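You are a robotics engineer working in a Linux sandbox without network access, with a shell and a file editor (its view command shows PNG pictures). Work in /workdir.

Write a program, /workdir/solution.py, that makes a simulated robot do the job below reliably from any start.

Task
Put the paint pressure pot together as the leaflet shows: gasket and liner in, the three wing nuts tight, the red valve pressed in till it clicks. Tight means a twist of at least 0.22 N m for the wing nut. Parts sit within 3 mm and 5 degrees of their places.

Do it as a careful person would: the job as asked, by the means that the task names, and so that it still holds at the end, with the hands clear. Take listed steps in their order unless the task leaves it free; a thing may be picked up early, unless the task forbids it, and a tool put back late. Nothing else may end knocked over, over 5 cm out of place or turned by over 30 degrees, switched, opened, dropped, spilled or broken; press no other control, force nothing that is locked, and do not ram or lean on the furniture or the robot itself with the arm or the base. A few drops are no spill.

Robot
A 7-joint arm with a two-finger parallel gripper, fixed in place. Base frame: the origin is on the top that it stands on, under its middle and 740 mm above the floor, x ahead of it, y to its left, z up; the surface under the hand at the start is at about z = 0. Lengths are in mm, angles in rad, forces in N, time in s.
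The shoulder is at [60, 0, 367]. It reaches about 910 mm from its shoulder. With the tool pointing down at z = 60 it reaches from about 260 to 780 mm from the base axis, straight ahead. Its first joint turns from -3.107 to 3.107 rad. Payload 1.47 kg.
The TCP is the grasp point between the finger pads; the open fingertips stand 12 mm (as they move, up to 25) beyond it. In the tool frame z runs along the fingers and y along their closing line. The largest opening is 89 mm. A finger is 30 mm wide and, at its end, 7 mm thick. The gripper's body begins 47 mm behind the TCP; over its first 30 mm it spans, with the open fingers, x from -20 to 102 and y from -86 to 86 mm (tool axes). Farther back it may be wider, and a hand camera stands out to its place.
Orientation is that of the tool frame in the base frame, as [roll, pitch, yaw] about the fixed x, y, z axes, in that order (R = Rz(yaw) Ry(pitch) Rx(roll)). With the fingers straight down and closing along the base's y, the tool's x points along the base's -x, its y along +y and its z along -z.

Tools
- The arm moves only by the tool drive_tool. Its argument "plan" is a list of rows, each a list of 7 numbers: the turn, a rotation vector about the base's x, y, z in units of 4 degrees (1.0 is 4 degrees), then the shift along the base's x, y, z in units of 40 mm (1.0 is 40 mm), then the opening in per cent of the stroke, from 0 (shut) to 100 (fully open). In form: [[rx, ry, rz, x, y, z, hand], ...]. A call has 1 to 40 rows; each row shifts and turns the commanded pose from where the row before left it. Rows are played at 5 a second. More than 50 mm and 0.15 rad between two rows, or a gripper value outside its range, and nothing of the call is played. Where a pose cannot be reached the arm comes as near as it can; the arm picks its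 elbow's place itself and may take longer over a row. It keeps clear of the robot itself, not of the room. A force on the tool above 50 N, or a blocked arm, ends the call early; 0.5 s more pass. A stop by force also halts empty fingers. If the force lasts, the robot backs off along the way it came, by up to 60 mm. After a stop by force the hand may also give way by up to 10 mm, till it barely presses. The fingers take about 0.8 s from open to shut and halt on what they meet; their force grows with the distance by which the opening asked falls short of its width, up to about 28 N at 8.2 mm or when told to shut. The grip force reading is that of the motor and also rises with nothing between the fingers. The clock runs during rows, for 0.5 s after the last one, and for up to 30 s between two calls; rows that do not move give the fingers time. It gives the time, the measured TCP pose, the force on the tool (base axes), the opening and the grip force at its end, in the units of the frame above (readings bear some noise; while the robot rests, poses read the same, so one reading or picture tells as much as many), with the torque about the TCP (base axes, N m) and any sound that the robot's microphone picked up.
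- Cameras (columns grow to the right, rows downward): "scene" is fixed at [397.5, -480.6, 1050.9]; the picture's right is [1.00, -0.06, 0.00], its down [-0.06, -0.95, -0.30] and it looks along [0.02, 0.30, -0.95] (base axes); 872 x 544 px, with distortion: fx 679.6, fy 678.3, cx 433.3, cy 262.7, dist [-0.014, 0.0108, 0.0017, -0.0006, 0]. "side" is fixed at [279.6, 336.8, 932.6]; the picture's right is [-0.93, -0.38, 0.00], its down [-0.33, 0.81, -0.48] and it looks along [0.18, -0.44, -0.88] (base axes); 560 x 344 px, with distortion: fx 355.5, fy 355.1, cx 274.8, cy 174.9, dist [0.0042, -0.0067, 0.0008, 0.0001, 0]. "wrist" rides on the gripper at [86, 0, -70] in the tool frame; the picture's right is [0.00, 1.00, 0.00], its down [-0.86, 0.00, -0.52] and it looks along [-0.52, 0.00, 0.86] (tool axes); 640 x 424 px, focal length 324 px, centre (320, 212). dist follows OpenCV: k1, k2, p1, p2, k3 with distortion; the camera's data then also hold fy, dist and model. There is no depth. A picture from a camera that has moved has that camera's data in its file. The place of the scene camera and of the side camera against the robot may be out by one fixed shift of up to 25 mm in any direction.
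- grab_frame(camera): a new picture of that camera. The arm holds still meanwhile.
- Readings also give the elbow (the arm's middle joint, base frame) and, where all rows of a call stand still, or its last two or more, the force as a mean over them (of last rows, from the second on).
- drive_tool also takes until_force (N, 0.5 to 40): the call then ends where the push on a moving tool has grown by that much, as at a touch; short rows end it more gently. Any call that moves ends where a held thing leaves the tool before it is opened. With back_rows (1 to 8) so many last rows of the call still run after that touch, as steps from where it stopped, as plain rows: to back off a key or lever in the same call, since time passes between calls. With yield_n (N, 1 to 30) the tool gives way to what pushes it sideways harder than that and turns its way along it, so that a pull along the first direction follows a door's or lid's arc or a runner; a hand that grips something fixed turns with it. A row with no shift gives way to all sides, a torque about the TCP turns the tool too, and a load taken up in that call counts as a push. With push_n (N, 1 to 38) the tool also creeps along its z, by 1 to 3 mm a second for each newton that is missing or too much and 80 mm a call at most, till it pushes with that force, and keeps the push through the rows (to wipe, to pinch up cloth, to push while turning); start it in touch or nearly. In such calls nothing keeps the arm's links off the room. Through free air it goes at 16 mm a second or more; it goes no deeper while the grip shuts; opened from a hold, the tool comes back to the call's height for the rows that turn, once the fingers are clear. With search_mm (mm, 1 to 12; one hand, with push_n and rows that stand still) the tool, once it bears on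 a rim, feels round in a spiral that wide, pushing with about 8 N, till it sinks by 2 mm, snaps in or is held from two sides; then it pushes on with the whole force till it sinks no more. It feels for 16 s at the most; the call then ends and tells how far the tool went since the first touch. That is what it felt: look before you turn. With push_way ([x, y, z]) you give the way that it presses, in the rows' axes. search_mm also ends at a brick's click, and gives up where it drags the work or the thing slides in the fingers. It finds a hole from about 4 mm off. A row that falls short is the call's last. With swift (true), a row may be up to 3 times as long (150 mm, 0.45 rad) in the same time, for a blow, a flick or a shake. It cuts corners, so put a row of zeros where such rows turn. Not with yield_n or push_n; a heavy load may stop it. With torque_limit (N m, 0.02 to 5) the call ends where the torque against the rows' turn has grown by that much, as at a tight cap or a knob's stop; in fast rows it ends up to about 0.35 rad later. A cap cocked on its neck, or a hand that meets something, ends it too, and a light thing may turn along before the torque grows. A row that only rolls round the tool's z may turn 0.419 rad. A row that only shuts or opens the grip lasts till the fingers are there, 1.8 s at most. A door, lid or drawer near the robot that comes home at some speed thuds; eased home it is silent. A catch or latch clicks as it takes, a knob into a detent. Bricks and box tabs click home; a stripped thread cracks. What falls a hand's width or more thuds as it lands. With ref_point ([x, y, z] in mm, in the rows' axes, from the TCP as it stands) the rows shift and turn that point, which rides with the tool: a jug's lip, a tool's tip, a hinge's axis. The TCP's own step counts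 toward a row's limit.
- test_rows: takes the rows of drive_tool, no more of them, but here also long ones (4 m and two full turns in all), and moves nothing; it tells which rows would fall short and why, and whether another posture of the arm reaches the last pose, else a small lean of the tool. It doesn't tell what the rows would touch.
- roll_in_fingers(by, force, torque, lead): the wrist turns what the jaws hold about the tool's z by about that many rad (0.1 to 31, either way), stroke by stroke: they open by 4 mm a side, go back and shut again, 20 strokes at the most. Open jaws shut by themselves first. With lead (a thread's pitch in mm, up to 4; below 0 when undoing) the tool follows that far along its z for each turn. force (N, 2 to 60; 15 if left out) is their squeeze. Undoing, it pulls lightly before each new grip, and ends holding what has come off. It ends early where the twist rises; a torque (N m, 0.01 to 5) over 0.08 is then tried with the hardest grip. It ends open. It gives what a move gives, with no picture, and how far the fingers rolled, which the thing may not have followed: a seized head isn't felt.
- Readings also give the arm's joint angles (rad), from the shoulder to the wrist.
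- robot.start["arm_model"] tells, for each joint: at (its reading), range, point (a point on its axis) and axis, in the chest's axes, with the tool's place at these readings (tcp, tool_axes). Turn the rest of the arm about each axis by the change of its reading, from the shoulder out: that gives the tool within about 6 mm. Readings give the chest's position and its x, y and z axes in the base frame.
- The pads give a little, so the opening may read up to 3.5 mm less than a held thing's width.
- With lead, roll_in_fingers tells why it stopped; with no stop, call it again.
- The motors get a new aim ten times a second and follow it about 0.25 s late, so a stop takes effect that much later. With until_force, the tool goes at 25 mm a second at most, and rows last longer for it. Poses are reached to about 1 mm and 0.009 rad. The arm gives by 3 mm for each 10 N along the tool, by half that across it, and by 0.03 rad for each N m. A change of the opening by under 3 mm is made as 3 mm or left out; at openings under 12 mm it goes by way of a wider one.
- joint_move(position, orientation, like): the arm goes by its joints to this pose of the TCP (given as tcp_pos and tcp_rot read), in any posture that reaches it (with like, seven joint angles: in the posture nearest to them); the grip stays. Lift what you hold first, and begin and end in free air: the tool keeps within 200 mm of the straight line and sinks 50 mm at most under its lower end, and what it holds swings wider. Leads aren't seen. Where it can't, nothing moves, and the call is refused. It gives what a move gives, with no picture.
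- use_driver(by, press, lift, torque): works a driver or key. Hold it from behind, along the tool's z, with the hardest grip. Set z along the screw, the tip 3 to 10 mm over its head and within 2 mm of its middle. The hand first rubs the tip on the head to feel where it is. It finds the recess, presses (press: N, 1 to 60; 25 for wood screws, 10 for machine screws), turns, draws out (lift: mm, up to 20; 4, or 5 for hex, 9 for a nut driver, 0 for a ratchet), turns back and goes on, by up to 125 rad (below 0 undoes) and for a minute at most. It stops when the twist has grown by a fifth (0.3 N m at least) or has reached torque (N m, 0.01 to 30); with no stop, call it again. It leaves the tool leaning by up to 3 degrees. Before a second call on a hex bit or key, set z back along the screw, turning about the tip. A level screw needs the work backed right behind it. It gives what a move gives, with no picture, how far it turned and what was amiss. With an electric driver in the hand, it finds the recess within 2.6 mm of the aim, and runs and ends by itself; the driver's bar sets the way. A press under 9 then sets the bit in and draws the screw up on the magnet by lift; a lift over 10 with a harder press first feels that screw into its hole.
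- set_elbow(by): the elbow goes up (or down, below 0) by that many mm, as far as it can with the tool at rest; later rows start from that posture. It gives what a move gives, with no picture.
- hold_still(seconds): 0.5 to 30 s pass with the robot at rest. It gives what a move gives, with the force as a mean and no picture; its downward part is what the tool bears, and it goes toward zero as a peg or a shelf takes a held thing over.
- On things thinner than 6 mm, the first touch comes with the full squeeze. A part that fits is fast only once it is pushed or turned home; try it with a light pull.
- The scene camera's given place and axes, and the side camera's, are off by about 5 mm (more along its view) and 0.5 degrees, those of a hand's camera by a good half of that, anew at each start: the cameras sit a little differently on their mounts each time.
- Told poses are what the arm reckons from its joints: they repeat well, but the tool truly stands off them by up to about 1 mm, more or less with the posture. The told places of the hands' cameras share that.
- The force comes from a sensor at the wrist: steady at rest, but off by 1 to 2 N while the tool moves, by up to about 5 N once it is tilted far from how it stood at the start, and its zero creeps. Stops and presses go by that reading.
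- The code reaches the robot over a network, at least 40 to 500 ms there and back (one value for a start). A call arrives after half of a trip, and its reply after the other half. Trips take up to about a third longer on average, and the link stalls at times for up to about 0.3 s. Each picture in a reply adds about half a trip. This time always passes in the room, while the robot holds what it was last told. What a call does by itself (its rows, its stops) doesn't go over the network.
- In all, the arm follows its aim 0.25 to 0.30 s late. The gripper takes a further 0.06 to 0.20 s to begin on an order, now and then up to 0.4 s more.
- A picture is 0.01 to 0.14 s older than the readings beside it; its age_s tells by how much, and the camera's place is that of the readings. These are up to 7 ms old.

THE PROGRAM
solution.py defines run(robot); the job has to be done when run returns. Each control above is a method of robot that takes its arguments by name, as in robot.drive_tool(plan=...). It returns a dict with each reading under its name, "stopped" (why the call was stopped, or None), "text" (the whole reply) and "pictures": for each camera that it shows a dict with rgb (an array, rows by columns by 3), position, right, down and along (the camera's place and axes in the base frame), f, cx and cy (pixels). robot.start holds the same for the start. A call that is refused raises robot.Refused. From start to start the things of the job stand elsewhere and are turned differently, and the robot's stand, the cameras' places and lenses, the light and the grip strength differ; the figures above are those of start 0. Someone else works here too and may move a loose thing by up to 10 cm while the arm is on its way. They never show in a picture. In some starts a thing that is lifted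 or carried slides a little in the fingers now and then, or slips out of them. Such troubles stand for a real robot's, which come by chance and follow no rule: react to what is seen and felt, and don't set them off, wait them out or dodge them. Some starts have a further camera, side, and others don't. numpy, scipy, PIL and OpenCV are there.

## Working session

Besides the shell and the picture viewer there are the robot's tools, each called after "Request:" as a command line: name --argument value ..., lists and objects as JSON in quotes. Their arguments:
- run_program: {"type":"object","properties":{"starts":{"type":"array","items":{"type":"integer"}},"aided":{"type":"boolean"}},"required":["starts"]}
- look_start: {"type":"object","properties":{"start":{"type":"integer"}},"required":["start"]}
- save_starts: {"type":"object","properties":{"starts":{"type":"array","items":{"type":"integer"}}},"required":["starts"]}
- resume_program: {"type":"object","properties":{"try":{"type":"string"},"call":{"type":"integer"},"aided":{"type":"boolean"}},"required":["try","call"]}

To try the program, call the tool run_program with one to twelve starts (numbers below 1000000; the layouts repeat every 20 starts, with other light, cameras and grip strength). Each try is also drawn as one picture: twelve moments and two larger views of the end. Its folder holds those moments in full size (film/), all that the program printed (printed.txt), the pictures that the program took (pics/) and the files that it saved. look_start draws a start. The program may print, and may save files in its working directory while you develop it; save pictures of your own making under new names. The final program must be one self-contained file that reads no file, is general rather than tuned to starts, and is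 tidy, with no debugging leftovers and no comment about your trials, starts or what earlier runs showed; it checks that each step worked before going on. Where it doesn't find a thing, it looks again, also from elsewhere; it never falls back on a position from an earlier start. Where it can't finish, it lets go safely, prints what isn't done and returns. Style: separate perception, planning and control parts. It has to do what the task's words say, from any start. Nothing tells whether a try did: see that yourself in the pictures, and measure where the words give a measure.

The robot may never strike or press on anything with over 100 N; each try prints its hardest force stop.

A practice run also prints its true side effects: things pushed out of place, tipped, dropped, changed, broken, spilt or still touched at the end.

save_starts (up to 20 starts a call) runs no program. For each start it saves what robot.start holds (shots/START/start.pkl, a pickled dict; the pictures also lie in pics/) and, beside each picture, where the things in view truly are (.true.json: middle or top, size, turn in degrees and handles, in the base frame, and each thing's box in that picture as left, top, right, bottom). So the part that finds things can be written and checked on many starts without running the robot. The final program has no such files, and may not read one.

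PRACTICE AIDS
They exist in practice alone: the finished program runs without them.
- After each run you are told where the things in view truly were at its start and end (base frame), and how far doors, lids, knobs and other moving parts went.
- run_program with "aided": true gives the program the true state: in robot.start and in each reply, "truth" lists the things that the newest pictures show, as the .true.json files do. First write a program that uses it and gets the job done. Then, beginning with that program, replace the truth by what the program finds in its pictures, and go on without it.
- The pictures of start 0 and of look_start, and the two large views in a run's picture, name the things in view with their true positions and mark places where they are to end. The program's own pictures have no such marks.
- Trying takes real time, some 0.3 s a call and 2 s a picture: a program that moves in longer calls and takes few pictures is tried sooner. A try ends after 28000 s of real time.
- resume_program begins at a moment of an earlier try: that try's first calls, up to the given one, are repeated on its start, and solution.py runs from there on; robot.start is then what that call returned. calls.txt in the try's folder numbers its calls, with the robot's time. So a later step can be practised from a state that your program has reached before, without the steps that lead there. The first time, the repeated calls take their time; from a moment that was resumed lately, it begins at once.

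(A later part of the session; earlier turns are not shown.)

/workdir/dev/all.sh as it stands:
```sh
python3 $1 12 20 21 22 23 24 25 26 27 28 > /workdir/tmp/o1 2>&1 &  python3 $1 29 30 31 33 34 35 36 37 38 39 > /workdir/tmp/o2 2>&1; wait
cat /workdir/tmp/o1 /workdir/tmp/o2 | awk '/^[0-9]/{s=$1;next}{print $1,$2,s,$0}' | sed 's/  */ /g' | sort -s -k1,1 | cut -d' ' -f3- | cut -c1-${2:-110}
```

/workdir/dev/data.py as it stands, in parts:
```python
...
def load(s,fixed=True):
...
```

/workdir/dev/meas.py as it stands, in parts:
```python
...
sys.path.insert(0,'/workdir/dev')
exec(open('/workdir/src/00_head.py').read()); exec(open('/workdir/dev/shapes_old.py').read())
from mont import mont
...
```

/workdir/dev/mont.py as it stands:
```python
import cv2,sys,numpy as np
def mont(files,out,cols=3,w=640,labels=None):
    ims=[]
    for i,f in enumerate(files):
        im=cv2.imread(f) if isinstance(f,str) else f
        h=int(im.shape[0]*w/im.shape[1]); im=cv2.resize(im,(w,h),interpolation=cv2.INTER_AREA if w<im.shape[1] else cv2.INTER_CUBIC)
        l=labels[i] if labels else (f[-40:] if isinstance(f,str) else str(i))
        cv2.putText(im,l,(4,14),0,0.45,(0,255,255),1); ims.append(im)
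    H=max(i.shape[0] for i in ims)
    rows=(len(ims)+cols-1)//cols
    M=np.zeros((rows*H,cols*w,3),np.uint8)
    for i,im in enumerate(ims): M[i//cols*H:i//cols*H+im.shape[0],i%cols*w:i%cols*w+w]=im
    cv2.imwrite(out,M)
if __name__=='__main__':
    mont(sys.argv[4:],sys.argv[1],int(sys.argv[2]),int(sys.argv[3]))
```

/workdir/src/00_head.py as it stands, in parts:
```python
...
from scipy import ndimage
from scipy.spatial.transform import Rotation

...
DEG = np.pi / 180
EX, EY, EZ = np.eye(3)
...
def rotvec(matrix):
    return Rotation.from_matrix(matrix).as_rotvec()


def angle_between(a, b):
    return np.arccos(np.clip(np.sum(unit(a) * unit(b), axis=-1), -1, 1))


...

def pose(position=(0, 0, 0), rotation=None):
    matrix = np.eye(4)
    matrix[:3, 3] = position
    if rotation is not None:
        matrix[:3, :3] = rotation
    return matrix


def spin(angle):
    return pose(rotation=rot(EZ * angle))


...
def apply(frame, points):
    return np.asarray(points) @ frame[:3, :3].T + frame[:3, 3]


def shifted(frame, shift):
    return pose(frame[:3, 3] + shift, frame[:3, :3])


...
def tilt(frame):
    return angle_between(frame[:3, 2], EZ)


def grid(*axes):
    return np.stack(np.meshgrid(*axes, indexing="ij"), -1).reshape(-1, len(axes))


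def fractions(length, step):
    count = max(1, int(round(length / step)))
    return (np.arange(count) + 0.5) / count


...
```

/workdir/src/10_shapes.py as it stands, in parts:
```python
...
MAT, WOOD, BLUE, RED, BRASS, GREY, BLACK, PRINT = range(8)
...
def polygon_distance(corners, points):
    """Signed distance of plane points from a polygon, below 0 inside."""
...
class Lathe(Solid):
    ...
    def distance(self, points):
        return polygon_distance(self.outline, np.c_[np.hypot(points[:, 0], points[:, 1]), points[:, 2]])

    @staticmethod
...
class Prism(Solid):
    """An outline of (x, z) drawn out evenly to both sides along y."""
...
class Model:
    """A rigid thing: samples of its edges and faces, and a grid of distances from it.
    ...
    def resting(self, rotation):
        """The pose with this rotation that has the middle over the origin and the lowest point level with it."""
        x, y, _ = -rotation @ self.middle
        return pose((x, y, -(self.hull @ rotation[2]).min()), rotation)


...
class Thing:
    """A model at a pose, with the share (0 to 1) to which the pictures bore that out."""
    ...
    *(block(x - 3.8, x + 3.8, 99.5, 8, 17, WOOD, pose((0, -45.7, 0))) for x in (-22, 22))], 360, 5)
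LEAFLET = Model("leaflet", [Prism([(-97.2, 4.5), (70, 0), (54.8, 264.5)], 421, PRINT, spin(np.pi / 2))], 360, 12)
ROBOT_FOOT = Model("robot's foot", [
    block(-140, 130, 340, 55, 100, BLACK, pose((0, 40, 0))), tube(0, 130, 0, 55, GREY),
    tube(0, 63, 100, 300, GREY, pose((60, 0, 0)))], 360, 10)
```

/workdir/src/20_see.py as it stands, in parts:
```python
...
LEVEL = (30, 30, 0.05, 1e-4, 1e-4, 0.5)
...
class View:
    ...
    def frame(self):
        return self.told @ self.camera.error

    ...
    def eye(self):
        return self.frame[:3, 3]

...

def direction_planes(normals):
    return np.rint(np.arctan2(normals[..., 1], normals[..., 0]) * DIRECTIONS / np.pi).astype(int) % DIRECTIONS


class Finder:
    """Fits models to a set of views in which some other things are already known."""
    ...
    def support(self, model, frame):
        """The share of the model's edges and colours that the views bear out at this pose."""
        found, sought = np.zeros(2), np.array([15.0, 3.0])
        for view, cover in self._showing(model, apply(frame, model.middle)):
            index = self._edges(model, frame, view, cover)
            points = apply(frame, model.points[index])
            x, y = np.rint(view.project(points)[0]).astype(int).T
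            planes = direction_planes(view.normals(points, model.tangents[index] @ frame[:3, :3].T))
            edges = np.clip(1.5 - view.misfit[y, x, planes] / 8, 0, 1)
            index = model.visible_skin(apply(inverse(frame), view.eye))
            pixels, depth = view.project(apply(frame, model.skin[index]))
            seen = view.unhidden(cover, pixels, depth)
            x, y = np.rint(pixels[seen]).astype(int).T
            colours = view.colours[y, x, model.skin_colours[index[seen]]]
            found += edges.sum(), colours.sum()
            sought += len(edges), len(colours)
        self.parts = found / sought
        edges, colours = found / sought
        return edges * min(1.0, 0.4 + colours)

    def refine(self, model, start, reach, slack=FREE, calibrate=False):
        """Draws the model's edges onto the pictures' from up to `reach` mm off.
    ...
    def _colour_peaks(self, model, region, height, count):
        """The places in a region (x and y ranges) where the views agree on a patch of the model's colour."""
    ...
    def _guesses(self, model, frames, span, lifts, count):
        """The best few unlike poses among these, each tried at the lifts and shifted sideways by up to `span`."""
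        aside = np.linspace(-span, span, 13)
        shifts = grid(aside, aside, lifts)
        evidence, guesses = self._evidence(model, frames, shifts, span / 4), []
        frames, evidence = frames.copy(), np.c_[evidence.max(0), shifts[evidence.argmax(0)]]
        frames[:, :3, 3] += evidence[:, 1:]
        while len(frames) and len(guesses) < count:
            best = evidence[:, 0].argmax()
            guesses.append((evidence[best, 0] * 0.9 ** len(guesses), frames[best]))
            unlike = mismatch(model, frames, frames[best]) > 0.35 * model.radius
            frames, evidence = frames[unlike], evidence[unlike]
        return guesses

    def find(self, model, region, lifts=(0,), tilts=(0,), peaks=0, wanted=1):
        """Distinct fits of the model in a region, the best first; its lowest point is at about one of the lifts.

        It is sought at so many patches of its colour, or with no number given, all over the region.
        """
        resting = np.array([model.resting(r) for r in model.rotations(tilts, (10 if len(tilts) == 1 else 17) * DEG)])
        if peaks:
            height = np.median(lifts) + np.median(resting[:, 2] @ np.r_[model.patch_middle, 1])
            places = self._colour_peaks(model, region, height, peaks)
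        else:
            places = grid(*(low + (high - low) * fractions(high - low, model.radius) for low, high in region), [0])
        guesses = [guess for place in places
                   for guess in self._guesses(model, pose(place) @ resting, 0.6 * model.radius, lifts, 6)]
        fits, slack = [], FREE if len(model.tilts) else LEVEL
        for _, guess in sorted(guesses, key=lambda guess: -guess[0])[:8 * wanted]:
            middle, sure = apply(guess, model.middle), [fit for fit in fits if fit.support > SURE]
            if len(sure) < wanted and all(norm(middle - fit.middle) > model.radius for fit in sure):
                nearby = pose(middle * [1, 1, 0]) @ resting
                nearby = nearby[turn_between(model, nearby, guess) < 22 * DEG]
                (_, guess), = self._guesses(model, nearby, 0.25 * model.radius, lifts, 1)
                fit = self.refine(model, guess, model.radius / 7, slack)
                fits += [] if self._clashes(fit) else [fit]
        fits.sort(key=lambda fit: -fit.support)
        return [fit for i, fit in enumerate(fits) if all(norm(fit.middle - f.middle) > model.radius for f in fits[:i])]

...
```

View /workdir/tmp/a.jpg

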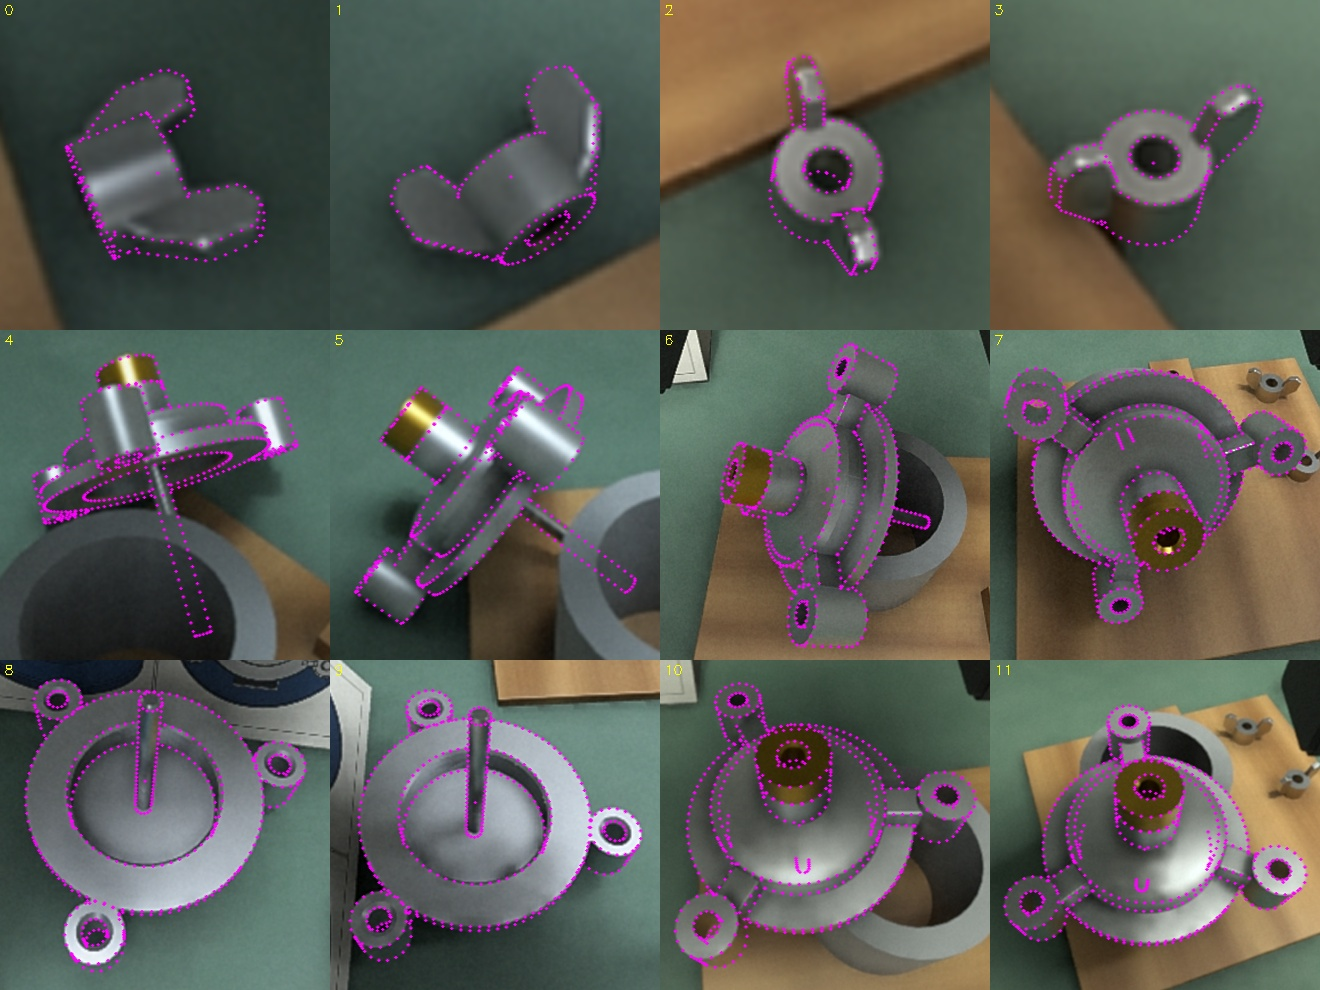

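```bash
cd /workdir && git init -q 2>/dev/null; python3 - <<'E'
import re
p='src/00_head.py'; s=open(p).read()
s=s.replace('''def pose(position=(0, 0, 0), rotation=None):
    matrix = np.eye(4)
    matrix[:3, 3] = position
    if rotation is not None:
        matrix[:3, :3] = rotation
    return matrix
''','''def pose(position=(0, 0, 0), rotation=(EX, EY, EZ)):
    matrix = np.zeros(np.broadcast_shapes(np.shape(position)[:-1], np.shape(rotation)[:-2]) + (4, 4))
    matrix[..., :3, 3], matrix[..., :3, :3], matrix[..., 3, 3] = position, rotation, 1
    return matrix
''')
s=s.replace('''    return np.asarray(points) @ frame[:3, :3].T + frame[:3, 3]
''','''    """Points given in a frame (or in each of several frames), as they lie in its parent."""
    origin = frame[:3, 3] if frame.ndim == 2 else frame[:, None, :3, 3]
    return np.asarray(points) @ frame[..., :3, :3].swapaxes(-1, -2) + origin
''')
s=s.replace("pose(frame[:3, 3] + shift, frame[:3, :3])","pose(frame[..., :3, 3] + shift, frame[..., :3, :3])")
s=s.replace("angle_between(frame[:3, 2], EZ)","angle_between(frame[..., :3, 2], EZ)")
s=s.replace("from scipy.spatial.transform","from scipy.spatial import ConvexHull\nfrom scipy.spatial.transform")
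open(p,'w').write(s)
p='src/10_shapes.py'; s=open(p).read()
s=s.replace('''        return polygon_distance(self.outline, np.c_[np.hypot(points[:, 0], points[:, 1]), points[:, 2]])
''','''        past_axis = self.outline - np.outer(self.outline[:, 0] == 0, (20, 0))
        return polygon_distance(past_axis, np.c_[np.hypot(points[:, 0], points[:, 1]), points[:, 2]])
''')
s=s.replace('''LEAFLET = Model("leaflet", [Prism([(-97.2, 4.5), (70, 0), (54.8, 264.5)], 421, PRINT, spin(np.pi / 2))], 360, 12)
''','''LEAFLET = Model("leaflet", [
    Prism([(-97.2, 4.5), (-92, 1.5), (60, 261.5), (54.8, 264.5)], 421, PRINT, spin(np.pi / 2)),
    Prism([(-85, 0), (70, 0), (55, 250)], 380, MAT, spin(np.pi / 2))], 360, 12)
''')
open('tmp/shapes_try.py','w').write(s)
s=open(p).read()
s=s.replace('''        return polygon_distance(self.outline, np.c_[np.hypot(points[:, 0], points[:, 1]), points[:, 2]])
''','''        past_axis = self.outline - np.outer(self.outline[:, 0] == 0, (20, 0))
        return polygon_distance(past_axis, np.c_[np.hypot(points[:, 0], points[:, 1]), points[:, 2]])
''')
open(p,'w').write(s)
p='src/20_see.py'; s=open(p).read()
s=s.replace("        self.parts = found / sought\n","")
open(p,'w').write(s)
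E
cat > dev/t_leaf.py <<'E'
from data import *
ims=[]
for s in (30,31):
    vs,T=load(s,False); sv=vs[:9]; F=Finder(sv,[Thing(ROBOT_FOOT,pose())])
    fits=F.find(LEAFLET,((20,960),(-800,700)),peaks=3); t=[t for t in T if t.model is LEAFLET][0]
    r=F.refine(LEAFLET,t.pose,20,LEVEL)
    print(s,[(round(f.support,2),f.middle,rotvec(f.pose[:3,:3])[2]/DEG) for f in fits],t.middle,t.t['yaw'],r.support, F._colour_peaks(LEAFLET,((20,960),(-800,700)),100,3))
    ims+=[v.rgb[:,:,::-1] for v in sv[3:9]]
mont(ims,'tmp/a.jpg',3,430)
E
python3 dev/t_leaf.py
```

```text
30 [(np.float64(0.29), array([681.27, 367.51, 132.25]), np.float64(55.914476410026154)), (np.float64(0.11), array([ 113.96, -387.07,  132.25]), np.float64(138.05564732974244))] [715.   167.   132.25] -45.0 0.8583333333333333 [[ 774.71  206.28    0.  ]
 [  20.   -213.      0.  ]]
31 [(np.float64(0.41), array([447.16, 598.38, 132.25]), np.float64(178.33274000583546)), (np.float64(0.07), array([ 201.4 , -321.63,  132.25]), np.float64(-145.61193331445392))] [436.   617.   132.25] 1.0 0.8648648648648649 [[ 439.28  667.5     0.  ]
 [  20.   -548.43    0.  ]
 [ 229.64 -171.07    0.  ]]
```

View /workdir/tmp/a.jpg

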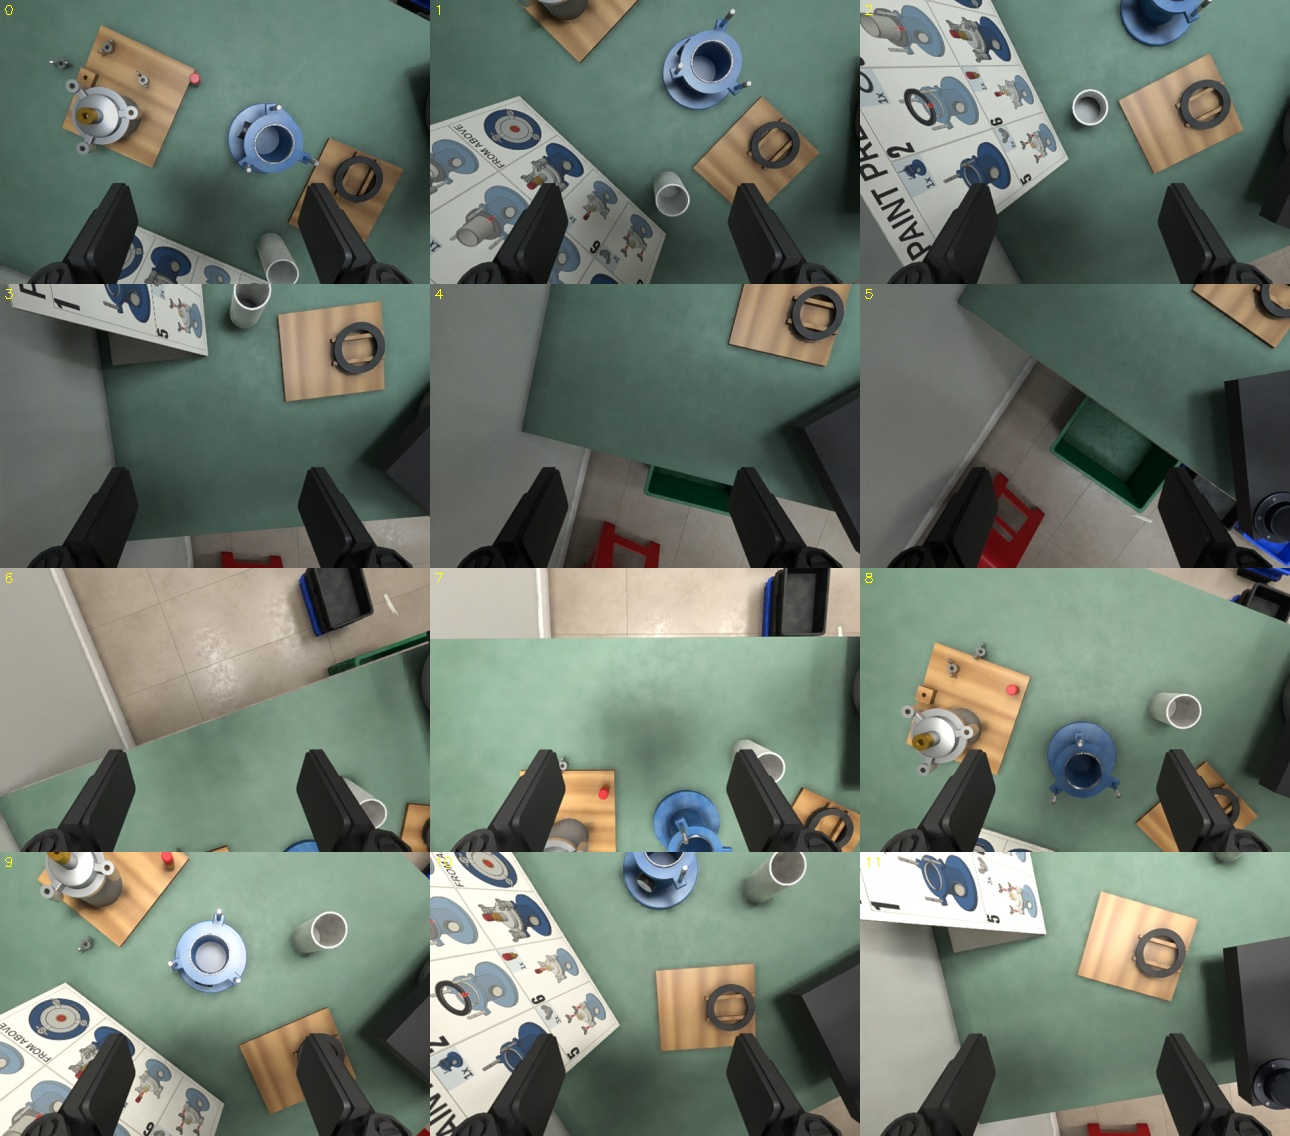

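```bash
cd /workdir && python3 - <<'E'
p='src/20_see.py'; s=open(p).read()
old=s[s.index("        if peaks:\n"):s.index("        fits, slack = []")]
new='''        if peaks:
            height = np.median(lifts) + np.median(resting[:, 2] @ np.r_[model.patch_middle, 1])
            regions = [around(peak, 0.5 * model.radius) for peak in self._colour_peaks(model, region, height, peaks)]
        else:
            regions = [region]
        tile = min(model.radius, 100)
        places = [place for area in regions
                  for place in grid(*(low + (high - low) * fractions(high - low, tile) for low, high in area), [0])]
        guesses = [guess for place in places for guess in self._guesses(model, pose(place) @ resting, 0.6 * tile, lifts, 6)]
'''
s=s.replace(old,new)
s=s.replace("self._guesses(model, nearby, 0.25 * model.radius, lifts, 1)","self._guesses(model, nearby, 0.25 * tile, lifts, 1)")
s=s.replace("fit = self.refine(model, guess, model.radius / 7, slack)","fit = self.refine(model, guess, tile / 7, slack)")
s=s.replace('''def direction_planes''','''def around(point, span):
    """A square region, as ranges of x and y."""
    return [(centre - span, centre + span) for centre in point[:2]]


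def direction_planes''')
open(p,'w').write(s)
E
sh dev/all.sh dev/t_survey.py 90 | grep -v nut
```

```text
12 [ 0.06 0.25 -0.61] [ 0.02 -0.02 0.05]
20 [ 0.11 0.09 -0.61] [-0.02 -0.08 0.31]
21 [ 0.23 0.24 -0.34] [ 0.04 -0.07 0.07]
22 [ 0.06 0.16 -0.53] [ 0. -0.03 0.09]
24 [ 0.19 -0.01 -0.55] [-0.04 -0.05 -0.04]
27 [ 0.09 0.09 -0.55] [-0.01 -0.02 0.01]
28 [ 0.01 0.13 -0.76] [-0.02 -0.02 0.05]
30 [ 0.05 0.09 -0.48] [-0.01 -0.01 -0. ]
34 [ 0.04 0.22 -0.44] [ 0.03 -0.01 0.01]
36 [ 0.01 0.14 -0.53] [-0. 0.01 -0.03]
37 [-0.02 0.19 -0.49] [ 0.01 0.01 -0.02]
38 [-0.03 -0.15 -0.49] [-0.08 0.03 -0.24]
25 [-0.04 -0.01 -0.47] [-0.03 0.01 -0.02]
39 [-0.09 0.3 -0.49] [ 0.03 0.03 -0.05]
35 [-0.1 -0.18 -0.64] [-0.12 0.03 -0.07]
31 [-0.15 0.03 -0.58] [-0.03 0.04 0. ]
29 [-0.18 0.16 -0.39] [ 0. 0.06 -0.09]
26 [-0.19 -0.14 -0.56] [-0.07 0.07 -0.16]
23 [-0.25 0.09 -0.43] [-0.02 0.09 -0.19]
33 [-0.32 0.04 -0.42] [-0.02 0.1 -0.18]
12 any 4.8s 0.84/17T180 0.26/232T13 0.24/27 0.15/532T12
20 any 5.5s 0.57/2 0.57/2 0.48/1 0.48/1 0.37/95T76 0.34/99T98 0.34/254T31 0.32/253T6 0.30/
27 any 2.3s 0.47/19T61 0.28/1260T93 0.28/71 0.27/1125T47 0.25/1093 0.25/385 0.10/1262T9
35 any 4.4s 0.68/1T57 0.24/6 0.17/330 0.08/397
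12 cal 2.5s 0.84/0
20 cal 2.5s 0.84/0
21 cal 2.4s 0.85/1
22 cal 2.4s 0.81/1
23 cal 2.1s 0.83/0
24 cal 2.2s 0.84/1
25 cal 2.4s 0.84/1
26 cal 2.2s 0.84/1
27 cal 2.1s 0.83/0
28 cal 2.3s 0.83/1
29 cal 2.3s 0.80/1
30 cal 2.3s 0.85/1
31 cal 2.4s 0.83/1
33 cal 2.2s 0.85/1
34 cal 2.3s 0.83/1
35 cal 2.2s 0.80/1
36 cal 2.0s 0.84/1
37 cal 1.9s 0.85/1
38 cal 2.0s 0.80/2
39 cal 2.0s 0.84/1
12 gasket 1.1s 0.87/1
12 gasket board 0.7s 0.79/1
20 gasket 0.5s 0.86/1
20 gasket board 1.3s 0.64/615
21 gasket 0.7s 0.86/2
21 gasket board 0.4s 0.78/1
22 gasket 0.4s 0.86/1
22 gasket board 0.4s 0.83/1
23 gasket 0.9s 0.82/1
23 gasket board 0.5s 0.78/1
24 gasket 0.4s 0.86/1
24 gasket board 1.1s 0.65/626
25 gasket 0.4s 0.86/2
25 gasket board 1.2s 0.65/602
26 gasket 0.8s 0.87/1
26 gasket board 1.2s 0.59/631
27 gasket 0.7s 0.84/1
27 gasket board 0.5s 0.77/0
28 gasket 0.8s 0.84/1
28 gasket board 0.5s 0.76/1
29 gasket 1.0s 0.78/1
29 gasket board 0.6s 0.78/2
30 gasket 0.9s 0.86/0
30 gasket board 1.4s 0.64/513
31 gasket 0.4s 0.87/1
31 gasket board 1.4s 0.60/574
33 gasket 0.5s 0.86/1
33 gasket board 1.0s 0.63/592
34 gasket 0.7s 0.86/1
34 gasket board 0.4s 0.78/1
35 gasket 0.5s 0.82/1
35 gasket board 0.4s 0.80/2
36 gasket 0.7s 0.85/1
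36 gasket board 0.5s 0.79/1
37 gasket 0.8s 0.85/0
37 gasket board 0.5s 0.77/1
38 gasket 0.5s 0.86/1
38 gasket board 0.5s 0.77/2
39 gasket 0.7s 0.84/1
39 gasket board 1.5s 0.60/622
12 leaf 2.6s 0.87/1
20 leaf 2.7s 0.84/2
21 leaf 2.5s 0.93/2
22 leaf 2.5s 0.83/1
23 leaf 2.2s 0.83/0
24 leaf 2.4s 0.90/2
25 leaf 2.5s 0.91/1
26 leaf 2.3s 0.91/2
27 leaf 2.3s 0.85/1
28 leaf 2.4s 0.91/2
29 leaf 2.4s 0.92/1
30 leaf 2.4s 0.88/1
31 leaf 2.5s 0.61/11
33 leaf 2.3s 0.86/2
34 leaf 2.5s 0.93/2
35 leaf 2.4s 0.92/3
36 leaf 2.1s 0.88/1
37 leaf 2.1s 0.84/1
38 leaf 2.2s 0.86/2
39 leaf 2.2s 0.91/2
12 leaflet 3.6s 0.70/2
20 leaflet 4.1s 0.63/4
21 leaflet 4.4s 0.82/6
22 leaflet 4.5s 0.77/3
23 leaflet 3.4s 0.69/4
24 leaflet 2.5s 0.71/2
25 leaflet 4.0s 0.87/2
26 leaflet 3.3s 0.61/1
27 leaflet 2.7s 0.81/7
28 leaflet 3.3s 0.74/5
29 leaflet 3.7s 0.75/2
30 leaflet 3.4s 0.86/3
31 leaflet 4.8s 0.61/11
33 leaflet 4.5s 0.85/1
34 leaflet 3.5s 0.66/10
35 leaflet 3.5s 0.66/8
36 leaflet 3.2s 0.74/1
37 leaflet 4.0s 0.77/1
38 leaflet 3.8s 0.81/5
39 leaflet 2.9s 0.86/4
12 lid 1.3s 0.26/232T13 0.24/27 0.15/532T12
12 lid board 1.2s 0.96/1
20 lid 0.4s 0.84/1
20 lid board 3.0s 0.45/568
21 lid 0.4s 0.79/2
21 lid board 0.8s 0.93/1 0.45/580
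22 lid 0.4s 0.82/1
22 lid board 1.6s 0.84/1 0.55/590
23 lid 0.4s 0.79/17
23 lid board 0.7s 0.92/1
24 lid 0.3s 0.81/2
24 lid board 1.8s 0.49/632
25 lid 0.4s 0.81/1
25 lid board 2.6s 0.41/634
26 lid 0.2s 0.83/2
26 lid board 2.3s 0.36/583
27 lid 0.5s 0.28/71 0.25/1093 0.25/385 0.10/1262T9
27 lid board 1.2s 0.94/1 0.35/583
28 lid 0.4s 0.81/2
28 lid board 0.7s 0.87/2
29 lid 0.5s 0.75/1
29 lid board 1.7s 0.88/1 0.31/680
30 lid 0.4s 0.83/1
30 lid board 2.9s 0.43/497
31 lid 0.5s 0.83/1
31 lid board 2.1s 0.53/576
33 lid 0.3s 0.84/1
33 lid board 2.4s 0.45/598
34 lid 0.4s 0.81/1
34 lid board 0.7s 0.88/1
35 lid 0.9s 0.24/6 0.17/330 0.08/397
35 lid board 0.7s 0.95/2
36 lid 0.4s 0.80/2
36 lid board 1.4s 0.90/1 0.32/531
37 lid 0.3s 0.78/1
37 lid board 1.0s 0.86/0 0.38/622
38 lid 0.4s 0.78/2
38 lid board 2.2s 0.86/2 0.31/563
39 lid 0.4s 0.81/1
39 lid board 2.3s 0.37/572
12 liner 0.4s 0.92/1
20 liner 0.5s 0.88/1
21 liner 0.4s 0.92/1
22 liner 0.5s 0.88/1
23 liner 0.4s 0.89/2T9
24 liner 0.4s 0.89/1
25 liner 0.3s 0.90/1
26 liner 0.4s 0.89/1
27 liner 0.4s 0.91/1
28 liner 0.3s 0.80/1T9
29 liner 0.4s 0.90/2
30 liner 0.4s 0.92/1
31 liner 0.5s 0.90/0
33 liner 0.4s 0.90/0
34 liner 0.4s 0.71/5T8
35 liner 0.3s 0.90/2
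36 liner 0.4s 0.91/1T10
37 liner 0.4s 0.90/0
38 liner 0.5s 0.86/2
39 liner 0.4s 0.91/1
12 pot 0.8s 0.80/4
20 pot 1.5s 0.62/7 0.11/567
21 pot 0.6s 0.86/4
22 pot 0.5s 0.77/3
23 pot 0.4s 0.82/3
24 pot 1.1s 0.72/2
25 pot 0.5s 0.78/1
26 pot 0.5s 0.69/1
27 pot 0.9s 0.81/5
28 pot 0.6s 0.65/7
29 pot 0.7s 0.65/4
30 pot 0.5s 0.87/3
31 pot 0.5s 0.82/1
33 pot 0.5s 0.81/0
34 pot 0.5s 0.85/1
35 pot 2.0s 0.47/7 0.09/492
36 pot 0.4s 0.86/2
37 pot 0.3s 0.82/1
38 pot 0.4s 0.79/5
39 pot 0.6s 0.79/5
12 valve 0.7s 0.78/1
20 valve 0.8s 0.72/2
21 valve 0.7s 0.71/2
22 valve 0.7s 0.70/1
23 valve 0.7s 0.77/1
24 valve 0.7s 0.77/1
25 valve 0.7s 0.84/1
26 valve 0.6s 0.87/2
27 valve 0.8s 0.80/1
28 valve 0.7s 0.80/2
29 valve 0.9s 0.74/2
30 valve 0.6s 0.70/1
31 valve 0.9s 0.88/0
33 valve 0.8s 0.77/1
34 valve 0.7s 0.82/1
35 valve 0.8s 0.68/2
36 valve 0.6s 0.80/1
37 valve 0.7s 0.82/1
38 valve 0.8s 0.73/2
39 valve 0.9s 0.83/1
```

```bash
cd /workdir && python3 - <<'E'
p='src/20_see.py'; s=open(p).read()
old=s[s.index("        tile = min(model.radius, 100)\n"):s.index("        fits, slack = []")]
new='''        tile, guesses = min(model.radius, 160), []
        for area in regions:
            places = grid(*(low + (high - low) * fractions(high - low, tile) for low, high in area), [0])
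            local = [guess for place in places for guess in self._guesses(model, pose(place) @ resting, 0.6 * tile, lifts, 6)]
            local.sort(key=lambda guess: -guess[0])
            guesses += [(evidence * 0.9 ** rank, frame) for rank, (evidence, frame) in enumerate(local)]
'''
s=s.replace(old,new)
s=s.replace("guesses.append((evidence[best, 0] * 0.9 ** len(guesses), frames[best]))","guesses.append((evidence[best, 0], frames[best]))")
open(p,'w').write(s)
E
sh dev/all.sh dev/t_survey.py 90 | grep -E "leaf|board" | paste - - - | column -t -s$'\t'
```

```text
bash: column: command not found
```

```bash
cd /workdir && cat tmp/o1 tmp/o2 | grep -E "leaf |board" | awk '{for(i=1;i<=NF;i++) if($i ~ /\//){printf "%s ",$i; break}} NR%3==0{printf " | "}'
```

```text
0.87/1 0.96/1 0.79/1  | 0.84/2 0.83/1 0.83/1  | 0.93/2 0.93/1 0.78/1  | 0.83/1 0.84/1 0.83/1  | 0.83/0 0.92/1 0.78/1  | 0.90/2 0.86/1 0.78/1  | 0.91/1 0.91/2 0.80/1  | 0.91/2 0.92/2 0.80/1  | 0.85/1 0.94/1 0.77/0  | 0.91/2 0.87/2 0.76/1  | 0.92/1 0.88/1 0.78/2  | 0.88/1 0.89/1 0.80/1  | 0.86/1 0.86/0 0.83/1  | 0.86/2 0.88/1 0.80/1  | 0.93/2 0.88/1 0.78/1  | 0.92/3 0.95/2 0.80/2  | 0.88/1 0.90/1 0.79/1  | 0.84/1 0.86/0 0.77/1  | 0.86/2 0.86/2 0.77/2  | 0.91/2 0.93/1 0.80/0  | 
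```

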